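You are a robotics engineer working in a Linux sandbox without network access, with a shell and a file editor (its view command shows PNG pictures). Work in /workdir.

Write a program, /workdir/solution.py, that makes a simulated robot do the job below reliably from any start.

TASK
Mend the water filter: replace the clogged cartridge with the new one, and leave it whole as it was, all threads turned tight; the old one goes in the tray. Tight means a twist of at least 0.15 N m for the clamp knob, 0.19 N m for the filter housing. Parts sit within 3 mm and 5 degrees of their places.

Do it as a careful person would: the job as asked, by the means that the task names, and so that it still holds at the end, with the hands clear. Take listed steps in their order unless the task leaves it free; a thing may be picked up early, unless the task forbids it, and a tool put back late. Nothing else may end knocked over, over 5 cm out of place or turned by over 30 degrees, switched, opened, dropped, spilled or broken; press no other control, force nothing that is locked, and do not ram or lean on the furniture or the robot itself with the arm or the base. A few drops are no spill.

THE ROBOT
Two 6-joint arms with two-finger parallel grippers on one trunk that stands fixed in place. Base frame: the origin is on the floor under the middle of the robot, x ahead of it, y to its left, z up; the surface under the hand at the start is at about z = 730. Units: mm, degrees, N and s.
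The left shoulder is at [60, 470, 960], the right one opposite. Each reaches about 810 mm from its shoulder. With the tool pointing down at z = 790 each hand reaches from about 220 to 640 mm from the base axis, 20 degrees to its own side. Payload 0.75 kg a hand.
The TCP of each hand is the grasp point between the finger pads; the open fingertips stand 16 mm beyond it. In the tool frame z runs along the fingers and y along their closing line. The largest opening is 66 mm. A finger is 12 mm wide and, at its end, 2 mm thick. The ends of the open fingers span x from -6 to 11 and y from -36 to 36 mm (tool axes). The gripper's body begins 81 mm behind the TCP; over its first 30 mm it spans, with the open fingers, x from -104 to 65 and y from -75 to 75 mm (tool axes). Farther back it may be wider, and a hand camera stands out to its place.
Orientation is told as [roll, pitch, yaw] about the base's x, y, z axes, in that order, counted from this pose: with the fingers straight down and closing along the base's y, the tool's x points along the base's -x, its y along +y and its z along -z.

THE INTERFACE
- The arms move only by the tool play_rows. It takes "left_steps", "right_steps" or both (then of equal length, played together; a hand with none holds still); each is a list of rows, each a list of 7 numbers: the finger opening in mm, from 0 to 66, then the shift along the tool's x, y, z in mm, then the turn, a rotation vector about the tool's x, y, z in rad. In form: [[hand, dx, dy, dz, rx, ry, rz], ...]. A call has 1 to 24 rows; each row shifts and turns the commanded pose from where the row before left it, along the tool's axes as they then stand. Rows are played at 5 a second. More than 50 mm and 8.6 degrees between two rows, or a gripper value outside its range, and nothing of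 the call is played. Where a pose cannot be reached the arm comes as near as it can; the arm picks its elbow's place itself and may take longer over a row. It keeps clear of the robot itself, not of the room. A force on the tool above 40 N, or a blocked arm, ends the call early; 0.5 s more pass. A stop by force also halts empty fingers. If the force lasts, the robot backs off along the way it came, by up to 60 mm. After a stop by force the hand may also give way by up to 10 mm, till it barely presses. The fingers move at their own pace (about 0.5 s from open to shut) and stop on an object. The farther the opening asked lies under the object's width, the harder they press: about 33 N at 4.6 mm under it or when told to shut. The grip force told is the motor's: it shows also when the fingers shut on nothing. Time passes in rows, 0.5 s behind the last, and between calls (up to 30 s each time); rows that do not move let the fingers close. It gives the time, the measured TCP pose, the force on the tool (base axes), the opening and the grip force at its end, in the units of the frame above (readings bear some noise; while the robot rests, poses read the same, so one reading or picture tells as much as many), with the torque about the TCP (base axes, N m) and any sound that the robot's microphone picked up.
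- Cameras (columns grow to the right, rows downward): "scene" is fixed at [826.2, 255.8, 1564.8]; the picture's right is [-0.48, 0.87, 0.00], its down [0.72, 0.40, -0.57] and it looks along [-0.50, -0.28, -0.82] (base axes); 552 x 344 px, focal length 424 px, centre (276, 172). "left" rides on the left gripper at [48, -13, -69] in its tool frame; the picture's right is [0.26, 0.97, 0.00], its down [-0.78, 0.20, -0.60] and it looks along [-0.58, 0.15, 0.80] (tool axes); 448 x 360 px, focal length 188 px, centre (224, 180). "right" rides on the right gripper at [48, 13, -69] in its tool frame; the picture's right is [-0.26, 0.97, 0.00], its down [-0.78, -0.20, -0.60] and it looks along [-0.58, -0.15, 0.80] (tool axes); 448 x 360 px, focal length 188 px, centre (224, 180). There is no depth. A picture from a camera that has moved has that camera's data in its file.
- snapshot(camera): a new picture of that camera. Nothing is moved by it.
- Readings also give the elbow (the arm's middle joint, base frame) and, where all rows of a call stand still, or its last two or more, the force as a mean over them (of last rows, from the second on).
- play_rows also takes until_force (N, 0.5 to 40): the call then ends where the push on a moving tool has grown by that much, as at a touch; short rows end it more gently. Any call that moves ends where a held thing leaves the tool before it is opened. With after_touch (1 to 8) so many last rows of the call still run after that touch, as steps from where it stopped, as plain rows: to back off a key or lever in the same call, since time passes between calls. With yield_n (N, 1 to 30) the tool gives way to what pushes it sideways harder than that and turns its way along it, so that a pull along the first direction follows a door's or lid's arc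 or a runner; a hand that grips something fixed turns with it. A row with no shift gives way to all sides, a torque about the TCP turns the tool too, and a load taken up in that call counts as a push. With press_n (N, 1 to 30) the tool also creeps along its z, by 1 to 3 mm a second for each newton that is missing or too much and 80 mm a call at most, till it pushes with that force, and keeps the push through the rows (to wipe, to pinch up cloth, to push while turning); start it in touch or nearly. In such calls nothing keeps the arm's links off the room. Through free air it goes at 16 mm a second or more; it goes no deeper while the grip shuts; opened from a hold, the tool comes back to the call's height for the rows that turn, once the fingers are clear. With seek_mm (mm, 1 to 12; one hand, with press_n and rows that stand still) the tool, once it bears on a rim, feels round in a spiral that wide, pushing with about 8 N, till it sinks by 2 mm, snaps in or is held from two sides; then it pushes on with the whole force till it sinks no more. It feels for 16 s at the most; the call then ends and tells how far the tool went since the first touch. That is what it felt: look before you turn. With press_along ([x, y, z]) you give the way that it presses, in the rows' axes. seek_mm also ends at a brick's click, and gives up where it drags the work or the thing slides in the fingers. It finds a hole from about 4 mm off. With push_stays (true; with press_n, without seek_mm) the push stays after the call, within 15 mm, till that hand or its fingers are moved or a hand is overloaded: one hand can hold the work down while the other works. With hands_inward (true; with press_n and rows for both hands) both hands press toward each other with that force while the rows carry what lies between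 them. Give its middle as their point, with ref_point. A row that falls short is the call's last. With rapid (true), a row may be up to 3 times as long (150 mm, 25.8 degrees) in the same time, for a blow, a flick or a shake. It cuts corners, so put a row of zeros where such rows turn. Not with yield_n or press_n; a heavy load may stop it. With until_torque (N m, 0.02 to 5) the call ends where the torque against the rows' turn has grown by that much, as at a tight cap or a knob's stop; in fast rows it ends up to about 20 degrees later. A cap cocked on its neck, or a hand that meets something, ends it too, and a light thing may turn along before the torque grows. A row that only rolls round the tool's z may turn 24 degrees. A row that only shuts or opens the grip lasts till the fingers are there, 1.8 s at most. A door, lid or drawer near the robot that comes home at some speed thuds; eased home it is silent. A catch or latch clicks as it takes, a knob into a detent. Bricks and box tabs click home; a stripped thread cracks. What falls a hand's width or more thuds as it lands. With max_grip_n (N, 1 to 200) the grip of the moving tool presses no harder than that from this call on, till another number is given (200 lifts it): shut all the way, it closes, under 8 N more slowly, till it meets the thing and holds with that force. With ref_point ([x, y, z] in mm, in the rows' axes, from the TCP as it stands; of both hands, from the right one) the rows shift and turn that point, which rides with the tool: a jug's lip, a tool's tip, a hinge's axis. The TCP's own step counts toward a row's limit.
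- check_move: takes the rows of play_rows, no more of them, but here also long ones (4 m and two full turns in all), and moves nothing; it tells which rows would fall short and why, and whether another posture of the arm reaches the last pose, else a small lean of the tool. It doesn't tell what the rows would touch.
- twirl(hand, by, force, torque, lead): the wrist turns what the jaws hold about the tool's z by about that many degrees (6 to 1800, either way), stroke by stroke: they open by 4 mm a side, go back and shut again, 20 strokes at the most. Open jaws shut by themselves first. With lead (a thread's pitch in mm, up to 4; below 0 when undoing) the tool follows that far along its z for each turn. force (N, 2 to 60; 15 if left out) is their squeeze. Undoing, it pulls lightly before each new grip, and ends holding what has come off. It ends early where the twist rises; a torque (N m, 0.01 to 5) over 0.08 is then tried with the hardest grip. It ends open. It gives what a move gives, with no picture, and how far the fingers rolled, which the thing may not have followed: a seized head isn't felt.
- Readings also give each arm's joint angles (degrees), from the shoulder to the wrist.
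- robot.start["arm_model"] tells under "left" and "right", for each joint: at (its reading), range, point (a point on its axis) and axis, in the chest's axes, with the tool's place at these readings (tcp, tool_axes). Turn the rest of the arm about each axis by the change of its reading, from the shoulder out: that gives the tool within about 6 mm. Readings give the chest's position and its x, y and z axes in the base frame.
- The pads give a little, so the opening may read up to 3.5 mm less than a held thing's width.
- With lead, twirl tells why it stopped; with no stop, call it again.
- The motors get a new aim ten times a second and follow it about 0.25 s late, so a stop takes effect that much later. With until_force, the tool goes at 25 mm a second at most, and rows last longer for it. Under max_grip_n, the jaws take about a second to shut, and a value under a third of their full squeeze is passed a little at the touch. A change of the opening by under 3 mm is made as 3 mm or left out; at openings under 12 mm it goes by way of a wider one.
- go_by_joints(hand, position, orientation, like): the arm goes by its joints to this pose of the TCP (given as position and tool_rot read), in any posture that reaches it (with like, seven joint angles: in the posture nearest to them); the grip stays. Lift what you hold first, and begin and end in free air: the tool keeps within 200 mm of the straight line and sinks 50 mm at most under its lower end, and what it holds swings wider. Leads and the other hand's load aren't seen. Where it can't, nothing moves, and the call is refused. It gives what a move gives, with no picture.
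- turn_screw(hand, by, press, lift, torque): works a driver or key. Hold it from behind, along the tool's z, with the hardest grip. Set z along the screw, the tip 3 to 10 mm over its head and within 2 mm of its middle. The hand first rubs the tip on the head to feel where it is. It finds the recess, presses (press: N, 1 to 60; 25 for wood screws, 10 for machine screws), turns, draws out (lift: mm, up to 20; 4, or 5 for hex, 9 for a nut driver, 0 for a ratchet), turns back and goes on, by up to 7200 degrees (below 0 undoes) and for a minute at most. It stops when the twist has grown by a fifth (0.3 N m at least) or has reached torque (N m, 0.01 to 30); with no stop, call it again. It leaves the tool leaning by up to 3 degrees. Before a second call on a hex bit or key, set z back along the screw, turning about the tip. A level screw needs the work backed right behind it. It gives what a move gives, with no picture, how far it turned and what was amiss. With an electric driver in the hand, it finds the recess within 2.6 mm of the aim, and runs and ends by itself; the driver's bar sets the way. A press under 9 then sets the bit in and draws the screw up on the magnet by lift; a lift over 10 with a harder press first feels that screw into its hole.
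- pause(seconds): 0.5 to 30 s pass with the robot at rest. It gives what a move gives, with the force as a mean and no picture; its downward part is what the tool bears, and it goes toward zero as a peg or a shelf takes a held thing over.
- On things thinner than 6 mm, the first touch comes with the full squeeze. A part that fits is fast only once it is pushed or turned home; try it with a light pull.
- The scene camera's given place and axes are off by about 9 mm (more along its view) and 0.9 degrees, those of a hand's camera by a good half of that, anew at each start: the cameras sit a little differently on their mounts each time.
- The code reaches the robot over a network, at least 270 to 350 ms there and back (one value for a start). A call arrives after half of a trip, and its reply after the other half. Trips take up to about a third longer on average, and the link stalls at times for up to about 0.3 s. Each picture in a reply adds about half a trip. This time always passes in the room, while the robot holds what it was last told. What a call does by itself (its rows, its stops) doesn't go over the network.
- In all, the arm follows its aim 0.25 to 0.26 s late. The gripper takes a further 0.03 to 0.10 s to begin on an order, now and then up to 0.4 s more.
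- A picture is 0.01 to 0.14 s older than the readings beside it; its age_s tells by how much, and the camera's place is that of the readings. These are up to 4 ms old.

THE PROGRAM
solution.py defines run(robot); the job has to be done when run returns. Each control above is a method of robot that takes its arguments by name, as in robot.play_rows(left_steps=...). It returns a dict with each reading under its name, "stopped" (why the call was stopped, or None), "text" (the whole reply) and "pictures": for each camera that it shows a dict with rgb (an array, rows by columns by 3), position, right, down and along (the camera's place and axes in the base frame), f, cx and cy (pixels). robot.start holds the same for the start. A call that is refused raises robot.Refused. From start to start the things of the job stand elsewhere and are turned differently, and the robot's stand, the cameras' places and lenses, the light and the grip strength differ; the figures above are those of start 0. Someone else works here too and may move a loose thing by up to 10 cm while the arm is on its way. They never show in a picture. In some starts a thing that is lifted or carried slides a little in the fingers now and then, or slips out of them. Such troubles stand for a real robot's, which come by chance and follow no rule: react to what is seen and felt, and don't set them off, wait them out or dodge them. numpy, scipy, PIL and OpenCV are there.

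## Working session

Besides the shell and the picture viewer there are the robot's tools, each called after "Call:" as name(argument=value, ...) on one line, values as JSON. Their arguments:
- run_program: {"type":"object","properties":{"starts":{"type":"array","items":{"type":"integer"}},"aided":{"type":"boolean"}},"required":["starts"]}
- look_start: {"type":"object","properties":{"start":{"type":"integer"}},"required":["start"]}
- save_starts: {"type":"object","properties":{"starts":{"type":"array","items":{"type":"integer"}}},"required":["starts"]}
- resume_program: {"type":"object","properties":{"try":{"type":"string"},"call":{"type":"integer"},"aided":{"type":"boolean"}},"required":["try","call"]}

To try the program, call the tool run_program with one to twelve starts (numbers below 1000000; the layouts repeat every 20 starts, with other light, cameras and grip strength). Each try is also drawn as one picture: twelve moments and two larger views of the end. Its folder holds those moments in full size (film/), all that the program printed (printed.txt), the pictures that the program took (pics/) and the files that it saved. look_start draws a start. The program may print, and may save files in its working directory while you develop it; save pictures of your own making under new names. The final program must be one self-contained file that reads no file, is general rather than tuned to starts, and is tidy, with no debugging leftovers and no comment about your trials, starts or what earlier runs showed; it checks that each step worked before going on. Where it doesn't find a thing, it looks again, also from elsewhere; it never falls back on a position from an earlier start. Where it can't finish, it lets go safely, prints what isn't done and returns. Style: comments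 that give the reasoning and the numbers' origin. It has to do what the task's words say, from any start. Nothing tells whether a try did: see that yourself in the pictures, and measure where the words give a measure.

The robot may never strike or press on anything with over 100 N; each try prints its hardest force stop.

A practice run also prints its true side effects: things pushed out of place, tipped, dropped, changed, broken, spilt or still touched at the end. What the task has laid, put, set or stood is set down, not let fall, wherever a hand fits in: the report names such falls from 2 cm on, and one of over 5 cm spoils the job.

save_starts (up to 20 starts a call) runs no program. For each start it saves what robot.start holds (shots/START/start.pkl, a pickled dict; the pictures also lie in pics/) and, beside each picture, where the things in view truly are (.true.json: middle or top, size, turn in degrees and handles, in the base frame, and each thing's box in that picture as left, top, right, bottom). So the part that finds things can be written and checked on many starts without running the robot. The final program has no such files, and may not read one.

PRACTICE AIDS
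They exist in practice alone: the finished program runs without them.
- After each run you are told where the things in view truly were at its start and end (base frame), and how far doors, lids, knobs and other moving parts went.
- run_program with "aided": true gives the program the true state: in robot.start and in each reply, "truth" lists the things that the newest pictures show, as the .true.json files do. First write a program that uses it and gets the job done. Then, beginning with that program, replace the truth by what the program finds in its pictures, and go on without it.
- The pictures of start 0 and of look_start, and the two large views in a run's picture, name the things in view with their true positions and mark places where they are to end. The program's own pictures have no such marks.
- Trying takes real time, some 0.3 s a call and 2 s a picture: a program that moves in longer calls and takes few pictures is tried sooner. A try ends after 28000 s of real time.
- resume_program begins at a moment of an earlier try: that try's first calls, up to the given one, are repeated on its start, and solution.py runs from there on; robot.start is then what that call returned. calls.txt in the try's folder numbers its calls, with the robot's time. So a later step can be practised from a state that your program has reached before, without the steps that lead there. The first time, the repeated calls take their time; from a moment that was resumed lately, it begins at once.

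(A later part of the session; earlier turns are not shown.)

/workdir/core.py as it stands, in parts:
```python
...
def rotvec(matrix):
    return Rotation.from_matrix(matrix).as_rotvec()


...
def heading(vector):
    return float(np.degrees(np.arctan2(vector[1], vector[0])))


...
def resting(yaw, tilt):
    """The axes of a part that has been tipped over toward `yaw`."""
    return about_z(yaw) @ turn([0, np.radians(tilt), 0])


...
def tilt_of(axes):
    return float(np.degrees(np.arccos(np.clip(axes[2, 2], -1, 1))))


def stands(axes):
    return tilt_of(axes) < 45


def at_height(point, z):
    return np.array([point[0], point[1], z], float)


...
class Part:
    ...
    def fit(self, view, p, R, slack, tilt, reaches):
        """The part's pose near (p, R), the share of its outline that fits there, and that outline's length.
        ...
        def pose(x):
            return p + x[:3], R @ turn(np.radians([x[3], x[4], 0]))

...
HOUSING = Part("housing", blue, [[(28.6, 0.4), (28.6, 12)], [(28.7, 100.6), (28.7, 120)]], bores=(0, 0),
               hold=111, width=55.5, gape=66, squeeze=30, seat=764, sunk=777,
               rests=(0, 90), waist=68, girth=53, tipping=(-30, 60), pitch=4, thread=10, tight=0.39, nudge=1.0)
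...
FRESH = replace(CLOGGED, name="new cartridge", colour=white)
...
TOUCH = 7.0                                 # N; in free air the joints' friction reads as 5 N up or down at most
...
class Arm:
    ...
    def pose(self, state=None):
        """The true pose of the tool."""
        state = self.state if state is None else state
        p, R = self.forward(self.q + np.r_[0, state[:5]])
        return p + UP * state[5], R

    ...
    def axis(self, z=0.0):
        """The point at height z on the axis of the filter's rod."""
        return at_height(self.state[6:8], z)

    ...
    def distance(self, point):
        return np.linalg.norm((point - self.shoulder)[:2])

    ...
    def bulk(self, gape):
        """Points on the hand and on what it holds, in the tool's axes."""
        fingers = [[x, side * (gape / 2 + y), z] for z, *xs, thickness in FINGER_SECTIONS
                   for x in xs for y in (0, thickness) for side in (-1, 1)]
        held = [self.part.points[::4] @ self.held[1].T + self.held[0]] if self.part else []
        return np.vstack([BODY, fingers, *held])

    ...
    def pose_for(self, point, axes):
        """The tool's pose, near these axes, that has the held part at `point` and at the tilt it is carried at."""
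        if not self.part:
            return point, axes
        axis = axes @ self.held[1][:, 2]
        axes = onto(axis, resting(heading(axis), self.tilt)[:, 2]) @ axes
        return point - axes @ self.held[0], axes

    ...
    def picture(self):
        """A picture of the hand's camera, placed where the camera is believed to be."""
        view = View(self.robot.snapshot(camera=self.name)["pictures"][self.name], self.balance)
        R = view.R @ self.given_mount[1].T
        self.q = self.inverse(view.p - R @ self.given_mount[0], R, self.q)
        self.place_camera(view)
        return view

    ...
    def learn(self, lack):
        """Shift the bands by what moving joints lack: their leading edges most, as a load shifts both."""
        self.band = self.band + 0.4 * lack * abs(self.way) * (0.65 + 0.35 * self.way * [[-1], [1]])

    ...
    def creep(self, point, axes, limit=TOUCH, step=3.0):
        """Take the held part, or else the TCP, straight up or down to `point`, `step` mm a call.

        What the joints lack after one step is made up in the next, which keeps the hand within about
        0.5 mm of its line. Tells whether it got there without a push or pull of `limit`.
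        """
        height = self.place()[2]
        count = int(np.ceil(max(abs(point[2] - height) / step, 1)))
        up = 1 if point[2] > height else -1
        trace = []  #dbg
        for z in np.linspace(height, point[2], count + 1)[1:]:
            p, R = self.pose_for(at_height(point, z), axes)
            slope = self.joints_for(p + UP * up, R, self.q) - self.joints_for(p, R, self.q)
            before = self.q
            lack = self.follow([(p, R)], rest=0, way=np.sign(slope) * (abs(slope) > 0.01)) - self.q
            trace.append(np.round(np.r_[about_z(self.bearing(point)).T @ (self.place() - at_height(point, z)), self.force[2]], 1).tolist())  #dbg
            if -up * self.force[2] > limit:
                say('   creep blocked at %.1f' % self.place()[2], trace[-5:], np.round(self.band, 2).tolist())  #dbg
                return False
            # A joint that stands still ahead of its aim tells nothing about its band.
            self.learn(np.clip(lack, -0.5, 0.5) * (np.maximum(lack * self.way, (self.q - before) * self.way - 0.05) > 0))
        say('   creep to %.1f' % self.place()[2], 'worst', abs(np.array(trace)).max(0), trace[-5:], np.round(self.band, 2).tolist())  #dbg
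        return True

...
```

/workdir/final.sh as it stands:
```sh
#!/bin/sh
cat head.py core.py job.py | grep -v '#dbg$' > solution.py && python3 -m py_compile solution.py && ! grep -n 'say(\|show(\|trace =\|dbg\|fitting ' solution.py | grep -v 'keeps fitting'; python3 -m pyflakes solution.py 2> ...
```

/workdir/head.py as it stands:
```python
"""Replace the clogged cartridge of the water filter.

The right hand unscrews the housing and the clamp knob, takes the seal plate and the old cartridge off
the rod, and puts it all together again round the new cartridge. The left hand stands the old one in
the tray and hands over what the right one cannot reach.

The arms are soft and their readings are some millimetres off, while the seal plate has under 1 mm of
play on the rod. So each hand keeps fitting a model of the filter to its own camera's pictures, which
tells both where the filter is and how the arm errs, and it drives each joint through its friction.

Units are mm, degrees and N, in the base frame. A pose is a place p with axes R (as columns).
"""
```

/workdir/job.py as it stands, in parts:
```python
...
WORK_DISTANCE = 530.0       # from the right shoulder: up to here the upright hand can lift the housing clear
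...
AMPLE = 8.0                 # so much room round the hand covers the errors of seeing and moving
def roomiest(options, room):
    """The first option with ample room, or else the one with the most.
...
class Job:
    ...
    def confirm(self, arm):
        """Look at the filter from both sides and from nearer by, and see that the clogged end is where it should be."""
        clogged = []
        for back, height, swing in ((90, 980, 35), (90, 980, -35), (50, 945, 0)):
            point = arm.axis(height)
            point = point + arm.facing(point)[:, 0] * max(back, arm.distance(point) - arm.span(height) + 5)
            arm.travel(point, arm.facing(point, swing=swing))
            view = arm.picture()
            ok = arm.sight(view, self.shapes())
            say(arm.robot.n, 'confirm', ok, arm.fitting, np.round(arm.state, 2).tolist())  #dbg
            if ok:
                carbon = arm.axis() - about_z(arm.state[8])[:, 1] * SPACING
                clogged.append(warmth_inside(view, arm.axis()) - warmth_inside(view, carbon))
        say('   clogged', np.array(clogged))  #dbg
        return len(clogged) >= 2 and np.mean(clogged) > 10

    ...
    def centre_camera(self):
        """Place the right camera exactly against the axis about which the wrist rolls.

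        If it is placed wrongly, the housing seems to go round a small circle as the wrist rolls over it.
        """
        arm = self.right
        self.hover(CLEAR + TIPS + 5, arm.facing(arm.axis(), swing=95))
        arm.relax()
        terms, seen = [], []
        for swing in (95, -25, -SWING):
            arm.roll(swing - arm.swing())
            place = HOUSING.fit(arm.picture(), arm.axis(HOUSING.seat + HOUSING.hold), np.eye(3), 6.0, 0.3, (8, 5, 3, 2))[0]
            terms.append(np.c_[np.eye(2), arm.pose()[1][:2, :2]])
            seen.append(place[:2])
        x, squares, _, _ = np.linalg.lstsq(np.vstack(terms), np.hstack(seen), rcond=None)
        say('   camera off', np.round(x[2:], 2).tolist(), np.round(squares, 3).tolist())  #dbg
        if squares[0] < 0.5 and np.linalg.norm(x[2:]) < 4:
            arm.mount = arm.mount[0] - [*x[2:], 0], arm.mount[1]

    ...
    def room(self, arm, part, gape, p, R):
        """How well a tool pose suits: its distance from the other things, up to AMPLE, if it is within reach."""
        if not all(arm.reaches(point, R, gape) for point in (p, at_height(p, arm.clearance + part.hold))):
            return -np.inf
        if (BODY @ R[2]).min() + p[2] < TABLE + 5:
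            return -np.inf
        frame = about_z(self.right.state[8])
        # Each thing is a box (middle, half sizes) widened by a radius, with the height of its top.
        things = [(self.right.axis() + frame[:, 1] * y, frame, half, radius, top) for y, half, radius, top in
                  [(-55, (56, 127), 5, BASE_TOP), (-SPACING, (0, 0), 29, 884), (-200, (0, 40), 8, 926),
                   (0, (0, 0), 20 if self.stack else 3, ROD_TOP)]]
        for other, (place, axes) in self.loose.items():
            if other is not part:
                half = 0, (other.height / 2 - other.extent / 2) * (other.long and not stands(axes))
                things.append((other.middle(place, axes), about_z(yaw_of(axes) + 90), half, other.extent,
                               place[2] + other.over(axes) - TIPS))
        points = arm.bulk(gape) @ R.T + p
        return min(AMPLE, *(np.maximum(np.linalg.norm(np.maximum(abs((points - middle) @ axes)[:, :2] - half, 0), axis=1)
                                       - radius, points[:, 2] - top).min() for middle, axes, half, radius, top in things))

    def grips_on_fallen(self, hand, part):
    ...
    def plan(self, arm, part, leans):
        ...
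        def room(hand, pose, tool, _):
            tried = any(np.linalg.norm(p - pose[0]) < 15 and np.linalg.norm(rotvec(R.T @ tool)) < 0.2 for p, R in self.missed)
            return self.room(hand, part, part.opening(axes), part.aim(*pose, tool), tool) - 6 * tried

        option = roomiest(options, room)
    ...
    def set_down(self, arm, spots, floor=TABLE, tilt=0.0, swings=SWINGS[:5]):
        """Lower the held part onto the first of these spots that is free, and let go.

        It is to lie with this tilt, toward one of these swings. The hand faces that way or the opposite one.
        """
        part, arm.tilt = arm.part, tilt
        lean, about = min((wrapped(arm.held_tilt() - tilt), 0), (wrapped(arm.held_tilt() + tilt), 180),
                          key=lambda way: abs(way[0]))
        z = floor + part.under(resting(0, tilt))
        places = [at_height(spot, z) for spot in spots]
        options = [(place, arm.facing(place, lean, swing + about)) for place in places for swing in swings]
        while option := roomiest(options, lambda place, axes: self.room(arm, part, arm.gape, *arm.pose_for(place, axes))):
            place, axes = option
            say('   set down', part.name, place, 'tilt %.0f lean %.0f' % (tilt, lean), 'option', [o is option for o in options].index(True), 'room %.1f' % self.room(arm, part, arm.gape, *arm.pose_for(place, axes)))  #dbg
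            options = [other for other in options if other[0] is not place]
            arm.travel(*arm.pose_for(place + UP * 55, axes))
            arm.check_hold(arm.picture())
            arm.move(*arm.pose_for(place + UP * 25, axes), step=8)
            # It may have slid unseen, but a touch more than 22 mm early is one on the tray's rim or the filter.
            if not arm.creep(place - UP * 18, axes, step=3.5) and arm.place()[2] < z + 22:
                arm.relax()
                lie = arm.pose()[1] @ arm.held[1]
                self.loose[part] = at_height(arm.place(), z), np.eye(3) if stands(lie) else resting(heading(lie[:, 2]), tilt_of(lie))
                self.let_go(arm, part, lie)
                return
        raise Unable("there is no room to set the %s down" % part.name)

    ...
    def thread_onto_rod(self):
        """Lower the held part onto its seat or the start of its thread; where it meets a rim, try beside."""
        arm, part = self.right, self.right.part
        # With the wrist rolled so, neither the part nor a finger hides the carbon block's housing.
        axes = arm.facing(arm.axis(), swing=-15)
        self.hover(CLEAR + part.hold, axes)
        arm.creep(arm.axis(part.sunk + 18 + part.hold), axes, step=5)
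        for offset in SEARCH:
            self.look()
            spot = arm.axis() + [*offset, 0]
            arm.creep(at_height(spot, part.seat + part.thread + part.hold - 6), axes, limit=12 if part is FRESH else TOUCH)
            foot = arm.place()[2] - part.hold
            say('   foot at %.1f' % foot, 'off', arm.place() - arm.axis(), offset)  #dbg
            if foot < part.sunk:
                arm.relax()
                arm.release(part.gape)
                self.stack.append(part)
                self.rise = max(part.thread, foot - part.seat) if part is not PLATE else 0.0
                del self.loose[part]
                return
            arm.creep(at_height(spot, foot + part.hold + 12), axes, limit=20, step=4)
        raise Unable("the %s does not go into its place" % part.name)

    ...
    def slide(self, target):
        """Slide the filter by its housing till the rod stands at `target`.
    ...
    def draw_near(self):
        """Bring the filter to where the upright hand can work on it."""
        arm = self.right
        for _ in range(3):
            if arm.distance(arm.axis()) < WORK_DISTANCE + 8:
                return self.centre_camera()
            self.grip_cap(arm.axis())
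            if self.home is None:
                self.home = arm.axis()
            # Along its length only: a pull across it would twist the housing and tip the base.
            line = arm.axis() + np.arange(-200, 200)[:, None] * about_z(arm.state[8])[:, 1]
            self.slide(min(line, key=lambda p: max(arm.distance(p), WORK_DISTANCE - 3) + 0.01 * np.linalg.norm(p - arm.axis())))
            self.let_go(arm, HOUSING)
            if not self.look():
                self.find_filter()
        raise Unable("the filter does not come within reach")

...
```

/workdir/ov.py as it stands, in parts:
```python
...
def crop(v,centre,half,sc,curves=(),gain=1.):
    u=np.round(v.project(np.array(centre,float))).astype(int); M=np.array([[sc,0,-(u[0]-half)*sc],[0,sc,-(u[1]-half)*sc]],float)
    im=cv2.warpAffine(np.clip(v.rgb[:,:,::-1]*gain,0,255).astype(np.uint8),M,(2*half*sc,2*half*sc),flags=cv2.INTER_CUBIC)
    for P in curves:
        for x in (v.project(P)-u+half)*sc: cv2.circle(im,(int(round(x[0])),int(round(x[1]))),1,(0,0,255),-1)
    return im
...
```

```bash
cd /workdir; cp core.py tmp/core_v4.py; cp job.py tmp/job_v4.py
python3 - <<'EOF'
def sub(path, pairs):
    s=open(path).read()
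    for a,b in pairs:
        assert s.count(a)==1,(a,s.count(a))
        s=s.replace(a,b)
    open(path,'w').write(s)
sub('core.py',[("""            self.learn(np.clip(lack, -0.5, 0.5) * (np.maximum(lack * self.way, (self.q - before) * self.way - 0.05) > 0))
""","""            telling = (lack * self.way > 0) | ((self.q - before) * self.way > 0.05)
            self.learn(np.clip(lack, -0.5, 0.5) * telling)
""")])
sub('job.py',[
("""            place = HOUSING.fit(arm.picture(), arm.axis(HOUSING.seat + HOUSING.hold), np.eye(3), 6.0, 0.3, (8, 5, 3, 2))[0]
""","""            view = arm.picture()
            place = HOUSING.fit(view, arm.axis(HOUSING.seat + HOUSING.hold), np.eye(3), 6.0, 0.3, (8, 5, 3, 2))[0]
"""),
("""        points = arm.bulk(gape) @ R.T + p
        return min(AMPLE, *(np.maximum(np.linalg.norm(np.maximum(abs((points - middle) @ axes)[:, :2] - half, 0), axis=1)
                                       - radius, points[:, 2] - top).min() for middle, axes, half, radius, top in things))
""","""        points, least = arm.bulk(gape) @ R.T + p, AMPLE
        for middle, axes, half, radius, top in things:
            beside = np.linalg.norm(np.maximum(abs((points - middle) @ axes)[:, :2] - half, 0), axis=1) - radius
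            least = min(least, np.maximum(beside, points[:, 2] - top).min())
        return least
"""),
("""            tried = any(np.linalg.norm(p - pose[0]) < 15 and np.linalg.norm(rotvec(R.T @ tool)) < 0.2 for p, R in self.missed)
""","""            tried = any(np.linalg.norm(p - pose[0]) < 15 and np.linalg.norm(rotvec(R.T @ tool)) < 0.2
                        for p, R in self.missed)
"""),
("""        while option := roomiest(options, lambda place, axes: self.room(arm, part, arm.gape, *arm.pose_for(place, axes))):
""","""        while option := roomiest(options, lambda *pose: self.room(arm, part, arm.gape, *arm.pose_for(*pose))):
"""),
("""                self.loose[part] = at_height(arm.place(), z), np.eye(3) if stands(lie) else resting(heading(lie[:, 2]), tilt_of(lie))
""","""                left_at = np.eye(3) if stands(lie) else resting(heading(lie[:, 2]), tilt_of(lie))
                self.loose[part] = at_height(arm.place(), z), left_at
"""),
("""            spot = arm.axis() + [*offset, 0]
            arm.creep(at_height(spot, part.seat + part.thread + part.hold - 6), axes, limit=12 if part is FRESH else TOUCH)
""","""            spot = arm.axis(part.seat + part.thread + part.hold - 6) + [*offset, 0]
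            arm.creep(spot, axes, limit=12 if part is FRESH else TOUCH)
"""),
("""            self.slide(min(line, key=lambda p: max(arm.distance(p), WORK_DISTANCE - 3) + 0.01 * np.linalg.norm(p - arm.axis())))
""","""            cost = [max(arm.distance(p), WORK_DISTANCE - 3) + 0.01 * np.linalg.norm(p - arm.axis()) for p in line]
            self.slide(line[np.argmin(cost)])
"""),
])
EOF
./final.sh; cp solution.py tmp/final_v2.py
```

```text
1640 solution.py
0
```

Call:
run_program(starts=[221,245,268])

```text
start 221: the program ran to its end; ended at 1394 s after 949 calls; force stops 0; side effects: none; picture: runs/039_start221/film.png
truly, at the start (base frame, mm): water filter base middle [531.0, -172.0, 828.0], turned -87.0 degrees; new cartridge middle [525.0, 70.0, 774.0], turned -90.0 degrees; seal plate middle [527.0, -95.0, 844.0], turned -87.0 degrees; carbon block middle [532.0, -195.0, 800.0], turned -87.0 degrees; seal plate middle [532.0, -195.0, 844.0], turned -87.0 degrees; filter housing middle [527.0, -95.0, 824.0], turned -87.0 degrees; filter housing middle [532.0, -195.0, 824.0], turned -87.0 degrees; clogged cartridge middle [527.0, -95.0, 800.0], turned -87.0 degrees; filter scrap top [550.0, 220.0, 734.0], turned -90.0 degrees; cartridge board middle [525.0, 70.0, 734.0], turned -90.0 degrees; tray middle [550.0, 220.0, 746.0], turned -90.0 degrees
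truly, at the end (base frame, mm): water filter base middle [549.0, -172.0, 828.0], turned -83.0 degrees; new cartridge middle [539.0, -96.0, 800.0], turned -174.0 degrees; seal plate middle [539.0, -96.0, 844.0], turned -98.0 degrees; carbon block middle [552.0, -194.0, 800.0], turned -83.0 degrees; seal plate middle [552.0, -194.0, 844.0], turned -83.0 degrees; filter housing middle [539.0, -95.0, 824.0], turned 11.0 degrees; clamp knob middle [552.0, -194.0, 861.0], turned -82.0 degrees; filter housing middle [552.0, -194.0, 824.0], turned -83.0 degrees; clogged cartridge middle [554.0, 225.0, 770.0], turned -13.0 degrees; filter scrap top [550.0, 220.0, 734.0], turned -90.0 degrees; tray middle [550.0, 220.0, 746.0], turned -90.0 degrees; cartridge board middle [525.0, 70.0, 734.0], turned -90.0 degrees
Mishap: the new cartridge slipped out of the right hand
Done.

start 245: the program ran to its end; ended at 1906 s after 1168 calls; force stops 0; side effects: none; picture: runs/039_start245/film.png
truly, at the start (base frame, mm): water filter base middle [483.0, -227.0, 828.0], turned -92.0 degrees; new cartridge middle [475.0, 20.0, 774.0], turned -90.0 degrees; seal plate middle [486.0, -150.0, 844.0], turned -92.0 degrees; carbon block middle [482.0, -250.0, 800.0], turned -92.0 degrees; seal plate middle [482.0, -250.0, 844.0], turned -92.0 degrees; filter housing middle [486.0, -150.0, 824.0], turned -92.0 degrees; filter housing middle [482.0, -250.0, 824.0], turned -92.0 degrees; clogged cartridge middle [486.0, -150.0, 800.0], turned -92.0 degrees; filter scrap top [498.0, 185.0, 734.0], turned -89.0 degrees; cartridge board middle [475.0, 20.0, 734.0], turned -90.0 degrees; tray middle [498.0, 185.0, 746.0], turned -89.0 degrees
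truly, at the end (base frame, mm): water filter base middle [484.0, -234.0, 828.0], turned -93.0 degrees; new cartridge middle [488.0, -156.0, 800.0], turned -148.0 degrees; seal plate middle [488.0, -158.0, 844.0], turned -107.0 degrees; carbon block middle [482.0, -257.0, 800.0], turned -93.0 degrees; seal plate middle [482.0, -257.0, 844.0], turned -93.0 degrees; filter housing middle [488.0, -157.0, 824.0], turned -39.0 degrees; clamp knob middle [482.0, -257.0, 861.0], turned -93.0 degrees; filter housing middle [482.0, -257.0, 824.0], turned -93.0 degrees; clogged cartridge middle [499.0, 191.0, 770.0], turned -30.0 degrees; filter scrap top [498.0, 185.0, 734.0], turned -89.0 degrees; tray middle [498.0, 185.0, 746.0], turned -89.0 degrees; cartridge board middle [475.0, 20.0, 734.0], turned -90.0 degrees
Mishap: the housing slipped out of the right hand
Mishap: the housing slipped out of the right hand
Done.

start 268: the program ran to its end; ended at 1572 s after 921 calls; force stops 0; side effects: none; picture: runs/039_start268/film.png
truly, at the start (base frame, mm): water filter base middle [534.0, -196.0, 828.0], turned -92.0 degrees; new cartridge middle [525.0, 70.0, 774.0], turned -90.0 degrees; seal plate middle [537.0, -119.0, 844.0], turned -92.0 degrees; carbon block middle [533.0, -219.0, 800.0], turned -92.0 degrees; seal plate middle [533.0, -219.0, 844.0], turned -92.0 degrees; filter housing middle [537.0, -119.0, 824.0], turned -92.0 degrees; filter housing middle [533.0, -219.0, 824.0], turned -92.0 degrees; clogged cartridge middle [537.0, -119.0, 800.0], turned -92.0 degrees; filter scrap top [548.0, 241.0, 734.0], turned -90.0 degrees; cartridge board middle [525.0, 70.0, 734.0], turned -90.0 degrees; tray middle [548.0, 241.0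, 746.0], turned -90.0 degrees
truly, at the end (base frame, mm): water filter base middle [550.0, -202.0, 828.0], turned -84.0 degrees; new cartridge middle [543.0, -125.0, 800.0], turned -150.0 degrees; seal plate middle [542.0, -125.0, 844.0], turned -92.0 degrees; carbon block middle [552.0, -225.0, 800.0], turned -84.0 degrees; seal plate middle [552.0, -225.0, 844.0], turned -84.0 degrees; filter housing middle [542.0, -125.0, 824.0], turned 8.0 degrees; clamp knob middle [552.0, -225.0, 861.0], turned -84.0 degrees; filter housing middle [552.0, -225.0, 824.0], turned -84.0 degrees; clogged cartridge middle [548.0, 249.0, 770.0], turned 152.0 degrees; filter scrap top [549.0, 241.0, 734.0], turned -90.0 degrees; tray middle [549.0, 241.0, 746.0], turned -90.0 degrees; cartridge board middle [525.0, 70.0, 734.0], turned -90.0 degrees
Mishap: the clogged cartridge slipped out of the left hand
Done.
```

```bash
cd /workdir; cmp solution.py tmp/final_v2.py; ls runs/039_start245; ls runs/039_start245/pics | wc -l
```

```text
calls.txt
film
film.png
pics
printed.txt
solution.py
324
```

View /workdir/runs/039_start245/film.png

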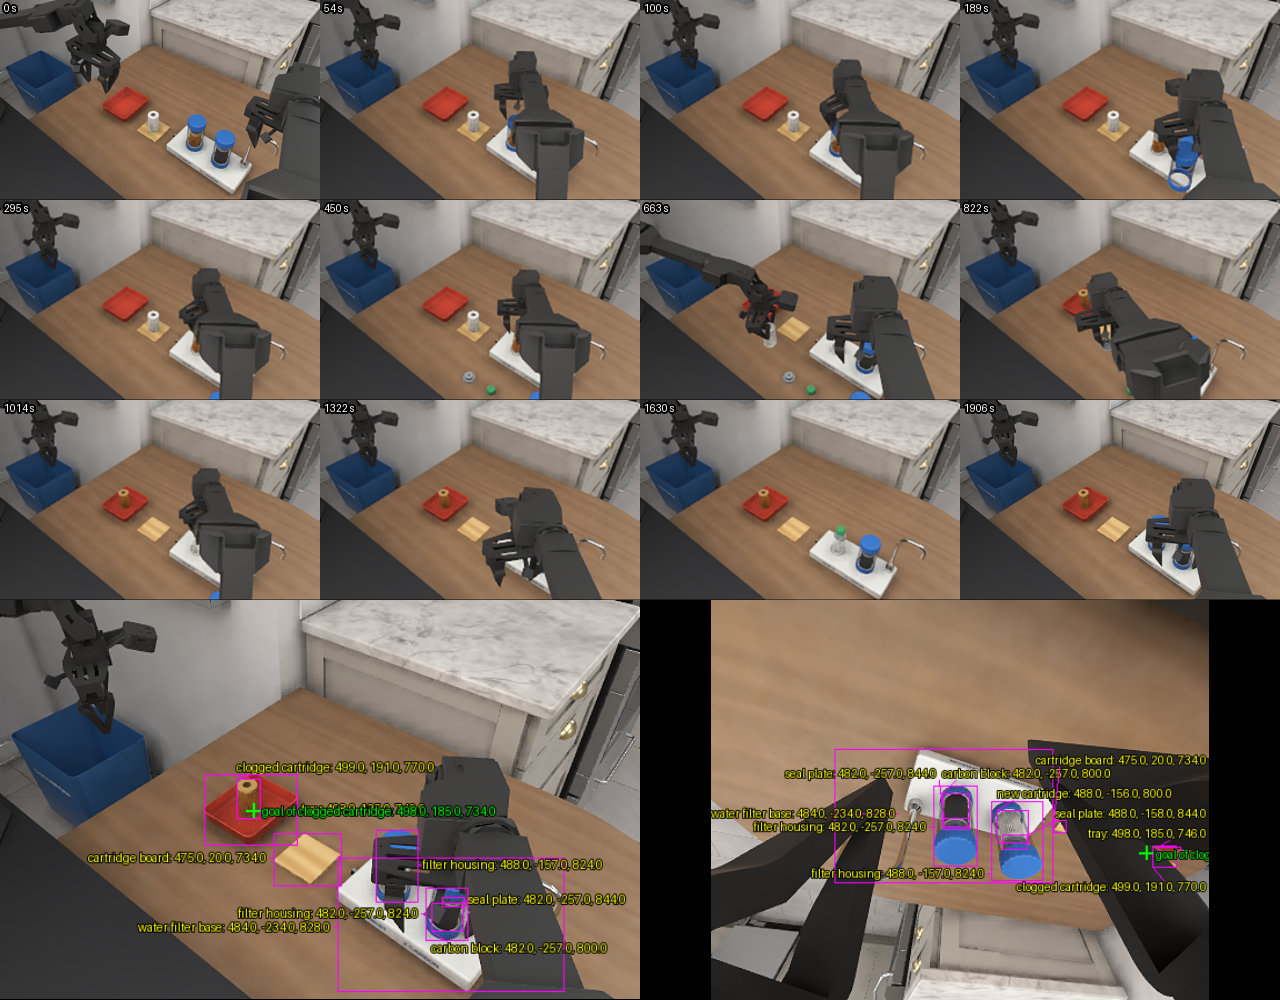

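Call:
run_program(starts=[303,326,350,367])

```text
start 303: the program ran to its end; ended at 1267 s after 798 calls; force stops 0; side effects: none; picture: runs/040_start303/film.png
truly, at the start (base frame, mm): water filter base middle [485.0, -183.0, 828.0], turned -90.0 degrees; new cartridge middle [475.0, 70.0, 774.0], turned -90.0 degrees; seal plate middle [485.0, -106.0, 844.0], turned -90.0 degrees; carbon block middle [485.0, -206.0, 800.0], turned -90.0 degrees; seal plate middle [485.0, -206.0, 844.0], turned -90.0 degrees; filter housing middle [485.0, -106.0, 824.0], turned -90.0 degrees; filter housing middle [485.0, -206.0, 824.0], turned -90.0 degrees; clogged cartridge middle [485.0, -106.0, 800.0], turned -90.0 degrees; filter scrap top [500.0, 220.0, 734.0], turned -90.0 degrees; cartridge board middle [475.0, 70.0, 734.0], turned -90.0 degrees; tray middle [500.0, 220.0, 746.0], turned -90.0 degrees
truly, at the end (base frame, mm): water filter base middle [496.0, -187.0, 828.0], turned -90.0 degrees; new cartridge middle [496.0, -110.0, 800.0], turned -144.0 degrees; seal plate middle [495.0, -110.0, 844.0], turned -105.0 degrees; carbon block middle [496.0, -210.0, 800.0], turned -90.0 degrees; seal plate middle [496.0, -210.0, 844.0], turned -90.0 degrees; filter housing middle [495.0, -110.0, 824.0], turned 10.0 degrees; clamp knob middle [496.0, -210.0, 861.0], turned -89.0 degrees; filter housing middle [496.0, -210.0, 824.0], turned -90.0 degrees; clogged cartridge middle [502.0, 223.0, 770.0], turned -34.0 degrees; filter scrap top [500.0, 220.0, 734.0], turned -90.0 degrees; tray middle [500.0, 220.0, 746.0], turned -90.0 degrees; cartridge board middle [475.0, 70.0, 734.0], turned -90.0 degrees
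Done.

start 326: the program ran to its end; ended at 1677 s after 1138 calls; force stops 0; side effects: none; picture: runs/040_start326/film.png
truly, at the start (base frame, mm): water filter base middle [482.0, -220.0, 828.0], turned -92.0 degrees; new cartridge middle [475.0, 20.0, 774.0], turned -90.0 degrees; seal plate middle [485.0, -143.0, 844.0], turned -92.0 degrees; carbon block middle [482.0, -243.0, 800.0], turned -92.0 degrees; seal plate middle [482.0, -243.0, 844.0], turned -92.0 degrees; filter housing middle [485.0, -143.0, 824.0], turned -92.0 degrees; filter housing middle [482.0, -243.0, 824.0], turned -92.0 degrees; clogged cartridge middle [485.0, -143.0, 800.0], turned -92.0 degrees; filter scrap top [500.0, 170.0, 734.0], turned -90.0 degrees; cartridge board middle [475.0, 20.0, 734.0], turned -90.0 degrees; tray middle [500.0, 170.0, 746.0], turned -90.0 degrees
truly, at the end (base frame, mm): water filter base middle [479.0, -219.0, 828.0], turned -90.0 degrees; new cartridge middle [479.0, -142.0, 800.0], turned -137.0 degrees; seal plate middle [478.0, -141.0, 844.0], turned -108.0 degrees; carbon block middle [479.0, -242.0, 800.0], turned -90.0 degrees; seal plate middle [479.0, -242.0, 844.0], turned -90.0 degrees; filter housing middle [478.0, -142.0, 824.0], turned -2.0 degrees; clamp knob middle [479.0, -242.0, 861.0], turned -89.0 degrees; filter housing middle [479.0, -242.0, 824.0], turned -90.0 degrees; clogged cartridge middle [501.0, 174.0, 770.0], turned -46.0 degrees; filter scrap top [500.0, 170.0, 734.0], turned -90.0 degrees; tray middle [500.0, 170.0, 746.0], turned -90.0 degrees; cartridge board middle [475.0, 20.0, 734.0], turned -90.0 degrees
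Mishap: the seal plate does not go into its place
Done.

start 350: the program ran to its end; ended at 1338 s after 863 calls; force stops 0; side effects: none; picture: runs/040_start350/film.png
truly, at the start (base frame, mm): water filter base middle [490.0, -205.0, 828.0], turned -90.0 degrees; new cartridge middle [475.0, 20.0, 774.0], turned -90.0 degrees; seal plate middle [490.0, -128.0, 844.0], turned -90.0 degrees; carbon block middle [490.0, -228.0, 800.0], turned -90.0 degrees; seal plate middle [490.0, -228.0, 844.0], turned -90.0 degrees; filter housing middle [490.0, -128.0, 824.0], turned -90.0 degrees; filter housing middle [490.0, -228.0, 824.0], turned -90.0 degrees; clogged cartridge middle [490.0, -128.0, 800.0], turned -90.0 degrees; filter scrap top [500.0, 170.0, 734.0], turned -90.0 degrees; cartridge board middle [475.0, 20.0, 734.0], turned -90.0 degrees; tray middle [500.0, 170.0, 746.0], turned -90.0 degrees
truly, at the end (base frame, mm): water filter base middle [490.0, -213.0, 828.0], turned -90.0 degrees; new cartridge middle [491.0, -135.0, 800.0], turned -145.0 degrees; seal plate middle [490.0, -135.0, 844.0], turned -108.0 degrees; carbon block middle [490.0, -236.0, 800.0], turned -90.0 degrees; seal plate middle [490.0, -236.0, 844.0], turned -90.0 degrees; filter housing middle [490.0, -136.0, 824.0], turned -22.0 degrees; clamp knob middle [490.0, -236.0, 861.0], turned -90.0 degrees; filter housing middle [490.0, -236.0, 824.0], turned -90.0 degrees; clogged cartridge middle [496.0, 183.0, 770.0], turned -45.0 degrees; filter scrap top [500.0, 170.0, 734.0], turned -90.0 degrees; tray middle [500.0, 170.0, 746.0], turned -90.0 degrees; cartridge board middle [475.0, 20.0, 734.0], turned -90.0 degrees
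Done.

start 367: the program ran to its end; ended at 1487 s after 981 calls; force stops 0; side effects: none; picture: runs/040_start367/film.png
truly, at the start (base frame, mm): water filter base middle [481.0, -130.0, 828.0], turned -89.0 degrees; new cartridge middle [475.0, 120.0, 774.0], turned -90.0 degrees; seal plate middle [479.0, -53.0, 844.0], turned -89.0 degrees; carbon block middle [482.0, -153.0, 800.0], turned -89.0 degrees; seal plate middle [482.0, -153.0, 844.0], turned -89.0 degrees; filter housing middle [479.0, -53.0, 824.0], turned -89.0 degrees; filter housing middle [482.0, -153.0, 824.0], turned -89.0 degrees; clogged cartridge middle [479.0, -53.0, 800.0], turned -89.0 degrees; filter scrap top [500.0, 270.0, 734.0], turned -90.0 degrees; cartridge board middle [475.0, 120.0, 734.0], turned -90.0 degrees; tray middle [500.0, 270.0, 746.0], turned -90.0 degrees
truly, at the end (base frame, mm): water filter base middle [494.0, -133.0, 828.0], turned -86.0 degrees; new cartridge middle [489.0, -56.0, 800.0], turned -145.0 degrees; seal plate middle [490.0, -57.0, 844.0], turned -97.0 degrees; carbon block middle [496.0, -156.0, 800.0], turned -86.0 degrees; seal plate middle [496.0, -156.0, 844.0], turned -86.0 degrees; filter housing middle [489.0, -56.0, 824.0], turned -18.0 degrees; clamp knob middle [496.0, -156.0, 861.0], turned -86.0 degrees; filter housing middle [496.0, -156.0, 824.0], turned -86.0 degrees; clogged cartridge middle [492.0, 280.0, 770.0], turned -25.0 degrees; filter scrap top [500.0, 270.0, 734.0], turned -90.0 degrees; tray middle [500.0, 270.0, 746.0], turned -90.0 degrees; cartridge board middle [475.0, 120.0, 734.0], turned -90.0 degrees
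Done.
```

```bash
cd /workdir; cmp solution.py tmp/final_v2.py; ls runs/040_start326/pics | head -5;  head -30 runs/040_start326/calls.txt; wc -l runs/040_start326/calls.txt
```

```text
000_left.json
000_left.png
000_right.json
000_right.png
000_scene.json
1 1.0 s go_by_joints
2 3.6 s play_rows
3 4.8 s go_by_joints
4 8.6 s play_rows
5 9.1 s snapshot
6 12.2 s play_rows
7 12.6 s snapshot
8 17.2 s play_rows
9 17.5 s snapshot
10 20.7 s play_rows
11 21.1 s snapshot
12 27.0 s play_rows
13 30.3 s play_rows
14 35.2 s play_rows
15 35.5 s snapshot
16 38.7 s play_rows
17 39.1 s snapshot
18 43.6 s play_rows
19 44.0 s snapshot
20 47.1 s play_rows
21 47.4 s snapshot
22 53.1 s play_rows
23 53.5 s snapshot
24 54.8 s play_rows
25 56.1 s play_rows
26 56.5 s snapshot
27 59.0 s play_rows
28 59.3 s snapshot
29 62.0 s play_rows
30 62.4 s snapshot
1138 runs/040_start326/calls.txt
```

View /workdir/runs/040_start326/film.png

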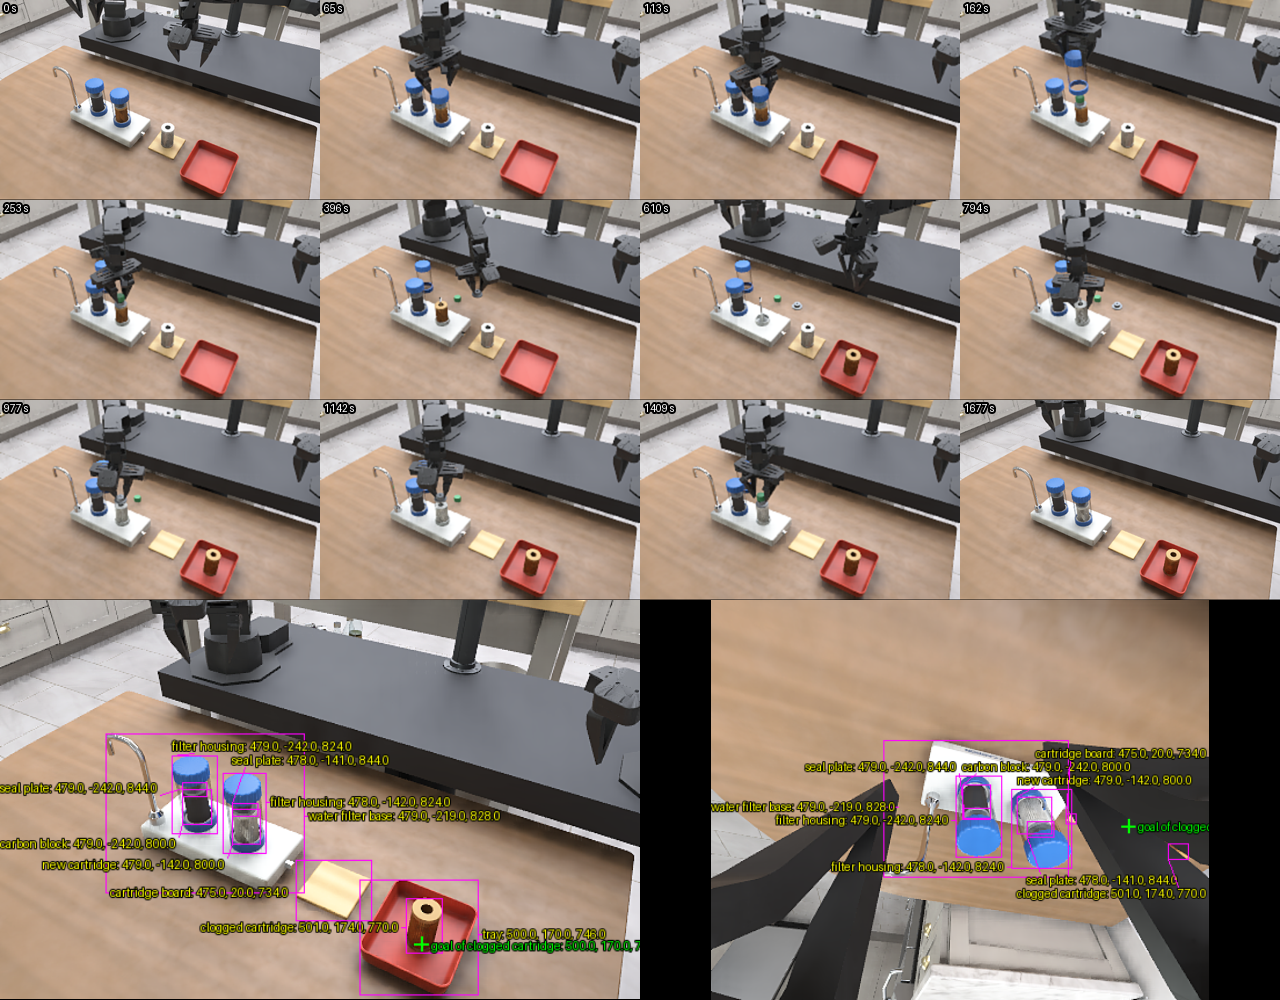

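Call:
run_program(starts=[380,402,429,455])

```text
start 380: the program ran to its end; ended at 1535 s after 983 calls; force stops 0; side effects: none; picture: runs/041_start380/film.png
truly, at the start (base frame, mm): water filter base middle [479.0, -117.0, 828.0], turned -91.0 degrees; new cartridge middle [475.0, 120.0, 774.0], turned -90.0 degrees; seal plate middle [480.0, -40.0, 844.0], turned -91.0 degrees; carbon block middle [479.0, -140.0, 800.0], turned -91.0 degrees; seal plate middle [479.0, -140.0, 844.0], turned -91.0 degrees; filter housing middle [480.0, -40.0, 824.0], turned -91.0 degrees; filter housing middle [479.0, -140.0, 824.0], turned -91.0 degrees; clogged cartridge middle [480.0, -40.0, 800.0], turned -91.0 degrees; filter scrap top [500.0, 270.0, 734.0], turned -90.0 degrees; cartridge board middle [475.0, 120.0, 734.0], turned -90.0 degrees; tray middle [500.0, 270.0, 746.0], turned -90.0 degrees
truly, at the end (base frame, mm): water filter base middle [494.0, -125.0, 828.0], turned -86.0 degrees; new cartridge middle [489.0, -48.0, 800.0], turned 103.0 degrees; seal plate middle [488.0, -48.0, 844.0], turned -85.0 degrees; carbon block middle [496.0, -148.0, 800.0], turned -86.0 degrees; seal plate middle [496.0, -148.0, 844.0], turned -86.0 degrees; filter housing middle [488.0, -48.0, 824.0], turned -48.0 degrees; filter housing middle [496.0, -148.0, 824.0], turned -86.0 degrees; clogged cartridge middle [497.0, 278.0, 770.0], turned -36.0 degrees; tray middle [500.0, 270.0, 746.0], turned -90.0 degrees; cartridge board middle [475.0, 120.0, 734.0], turned -90.0 degrees
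Mishap: the new cartridge slipped out of the right hand
Done.

start 402: the program ran to its end; ended at 1383 s after 829 calls; force stops 0; side effects: none; picture: runs/041_start402/film.png
truly, at the start (base frame, mm): water filter base middle [490.0, -155.0, 828.0], turned -90.0 degrees; new cartridge middle [475.0, 70.0, 774.0], turned -90.0 degrees; seal plate middle [490.0, -78.0, 844.0], turned -90.0 degrees; carbon block middle [490.0, -178.0, 800.0], turned -90.0 degrees; seal plate middle [490.0, -178.0, 844.0], turned -90.0 degrees; filter housing middle [490.0, -78.0, 824.0], turned -90.0 degrees; filter housing middle [490.0, -178.0, 824.0], turned -90.0 degrees; clogged cartridge middle [490.0, -78.0, 800.0], turned -90.0 degrees; filter scrap top [500.0, 220.0, 734.0], turned -90.0 degrees; cartridge board middle [475.0, 70.0, 734.0], turned -90.0 degrees; tray middle [500.0, 220.0, 746.0], turned -90.0 degrees
truly, at the end (base frame, mm): water filter base middle [500.0, -158.0, 828.0], turned -90.0 degrees; new cartridge middle [501.0, -81.0, 800.0], turned -145.0 degrees; seal plate middle [500.0, -80.0, 844.0], turned -104.0 degrees; carbon block middle [500.0, -181.0, 800.0], turned -90.0 degrees; seal plate middle [500.0, -181.0, 844.0], turned -90.0 degrees; filter housing middle [500.0, -81.0, 824.0], turned -9.0 degrees; filter housing middle [500.0, -181.0, 824.0], turned -90.0 degrees; clogged cartridge middle [503.0, 222.0, 770.0], turned -34.0 degrees; filter scrap top [500.0, 220.0, 734.0], turned -90.0 degrees; tray middle [500.0, 220.0, 746.0], turned -90.0 degrees; cartridge board middle [475.0, 70.0, 734.0], turned -90.0 degrees
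Done.

start 429: the program ran to its end; ended at 1631 s after 1077 calls; force stops 0; side effects: none; picture: runs/041_start429/film.png
truly, at the start (base frame, mm): water filter base middle [483.0, -111.0, 828.0], turned -90.0 degrees; new cartridge middle [475.0, 120.0, 774.0], turned -90.0 degrees; carbon block middle [483.0, -134.0, 800.0], turned -90.0 degrees; seal plate middle [483.0, -134.0, 844.0], turned -90.0 degrees; filter housing middle [484.0, -34.0, 824.0], turned -90.0 degrees; filter housing middle [483.0, -134.0, 824.0], turned -90.0 degrees; clogged cartridge middle [484.0, -34.0, 800.0], turned -90.0 degrees; filter scrap top [500.0, 270.0, 734.0], turned -90.0 degrees; cartridge board middle [475.0, 120.0, 734.0], turned -90.0 degrees; tray middle [500.0, 270.0, 746.0], turned -90.0 degrees
truly, at the end (base frame, mm): water filter base middle [501.0, -114.0, 828.0], turned -86.0 degrees; new cartridge middle [497.0, -36.0, 800.0], turned -146.0 degrees; seal plate middle [496.0, -37.0, 844.0], turned -101.0 degrees; carbon block middle [503.0, -137.0, 800.0], turned -86.0 degrees; seal plate middle [503.0, -137.0, 844.0], turned -86.0 degrees; filter housing middle [496.0, -37.0, 824.0], turned 12.0 degrees; clamp knob middle [503.0, -137.0, 861.0], turned -86.0 degrees; filter housing middle [503.0, -137.0, 824.0], turned -86.0 degrees; clogged cartridge middle [502.0, 273.0, 770.0], turned -32.0 degrees; filter scrap top [500.0, 270.0, 734.0], turned -90.0 degrees; tray middle [500.0, 270.0, 746.0], turned -90.0 degrees; cartridge board middle [475.0, 120.0, 734.0], turned -90.0 degrees
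Mishap: the seal plate does not go into its place
Done.

start 455: the program ran to its end; ended at 1326 s after 818 calls; force stops 0; side effects: none; picture: runs/041_start455/film.png
truly, at the start (base frame, mm): water filter base middle [490.0, -105.0, 828.0], turned -90.0 degrees; new cartridge middle [475.0, 120.0, 774.0], turned -90.0 degrees; carbon block middle [490.0, -128.0, 800.0], turned -90.0 degrees; seal plate middle [490.0, -128.0, 844.0], turned -90.0 degrees; filter housing middle [490.0, -28.0, 824.0], turned -90.0 degrees; filter housing middle [490.0, -128.0, 824.0], turned -90.0 degrees; clogged cartridge middle [490.0, -28.0, 800.0], turned -90.0 degrees; filter scrap top [500.0, 270.0, 734.0], turned -90.0 degrees; cartridge board middle [475.0, 120.0, 734.0], turned -90.0 degrees; tray middle [500.0, 270.0, 746.0], turned -90.0 degrees
truly, at the end (base frame, mm): water filter base middle [509.0, -108.0, 828.0], turned -88.0 degrees; new cartridge middle [507.0, -31.0, 800.0], turned -145.0 degrees; seal plate middle [506.0, -30.0, 844.0], turned -101.0 degrees; carbon block middle [509.0, -130.0, 800.0], turned -88.0 degrees; seal plate middle [509.0, -130.0, 844.0], turned -88.0 degrees; filter housing middle [506.0, -30.0, 824.0], turned -8.0 degrees; clamp knob middle [509.0, -130.0, 861.0], turned -88.0 degrees; filter housing middle [509.0, -130.0, 824.0], turned -88.0 degrees; clogged cartridge middle [494.0, 278.0, 770.0], turned -28.0 degrees; filter scrap top [500.0, 270.0, 734.0], turned -90.0 degrees; tray middle [500.0, 270.0, 746.0], turned -90.0 degrees; cartridge board middle [475.0, 120.0, 734.0], turned -90.0 degrees
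Done.
```

```bash
cd /workdir
for d in runs/039_* runs/040_* runs/041_*; do cmp -s solution.py $d/solution.py && echo "$d same: $(tr '\n' '|' < $d/printed.txt)"; done
grep -n 'open(\|pickle\|truth\|#dbg\|import ' solution.py
python3 - <<'EOF'
from PIL import Image
import glob
ds=sorted(glob.glob('runs/039_*')+glob.glob('runs/040_*')+glob.glob('runs/041_*'))
im=Image.new('RGB',(3*480,4*300))
for k,d in enumerate(ds):
    f=sorted(glob.glob(d+'/film/*'))
    if k==0: print(f)
    a=Image.open(d+'/film.png').crop((640,600,1280,1000)).resize((480,300))
    im.paste(a,((k%3)*480,(k//3)*300))
im.save('tmp/ends.png')
EOF
```

```text
runs/039_start221 same: Mishap: the new cartridge slipped out of the right hand|Done.|
runs/039_start245 same: Mishap: the housing slipped out of the right hand|Mishap: the housing slipped out of the right hand|Done.|
runs/039_start268 same: Mishap: the clogged cartridge slipped out of the left hand|Done.|
runs/040_start303 same: Done.|
runs/040_start326 same: Mishap: the seal plate does not go into its place|Done.|
runs/040_start350 same: Done.|
runs/040_start367 same: Done.|
runs/041_start380 same: Mishap: the new cartridge slipped out of the right hand|Done.|
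runs/041_start402 same: Done.|
runs/041_start429 same: Mishap: the seal plate does not go into its place|Done.|
runs/041_start455 same: Done.|
13:from dataclasses import dataclass, replace
14:from typing import Callable
16:import cv2
17:import numpy as np
18:from scipy.optimize import least_squares
19:from scipy.spatial.transform import Rotation
['runs/039_start221/film/00_0s.png', 'runs/039_start221/film/01_55s.png', 'runs/039_start221/film/02_92s.png', 'runs/039_start221/film/03_152s.png', 'runs/039_start221/film/04_210s.png', 'runs/039_start221/film/05_334s.png', 'runs/039_start221/film/06_467s.png', 'runs/039_start221/film/07_679s.png', 'runs/039_start221/film/08_797s.png', 'runs/039_start221/film/09_987s.png', 'runs/039_start221/film/10_1161s.png', 'runs/039_start221/film/11_1394s.png']
```

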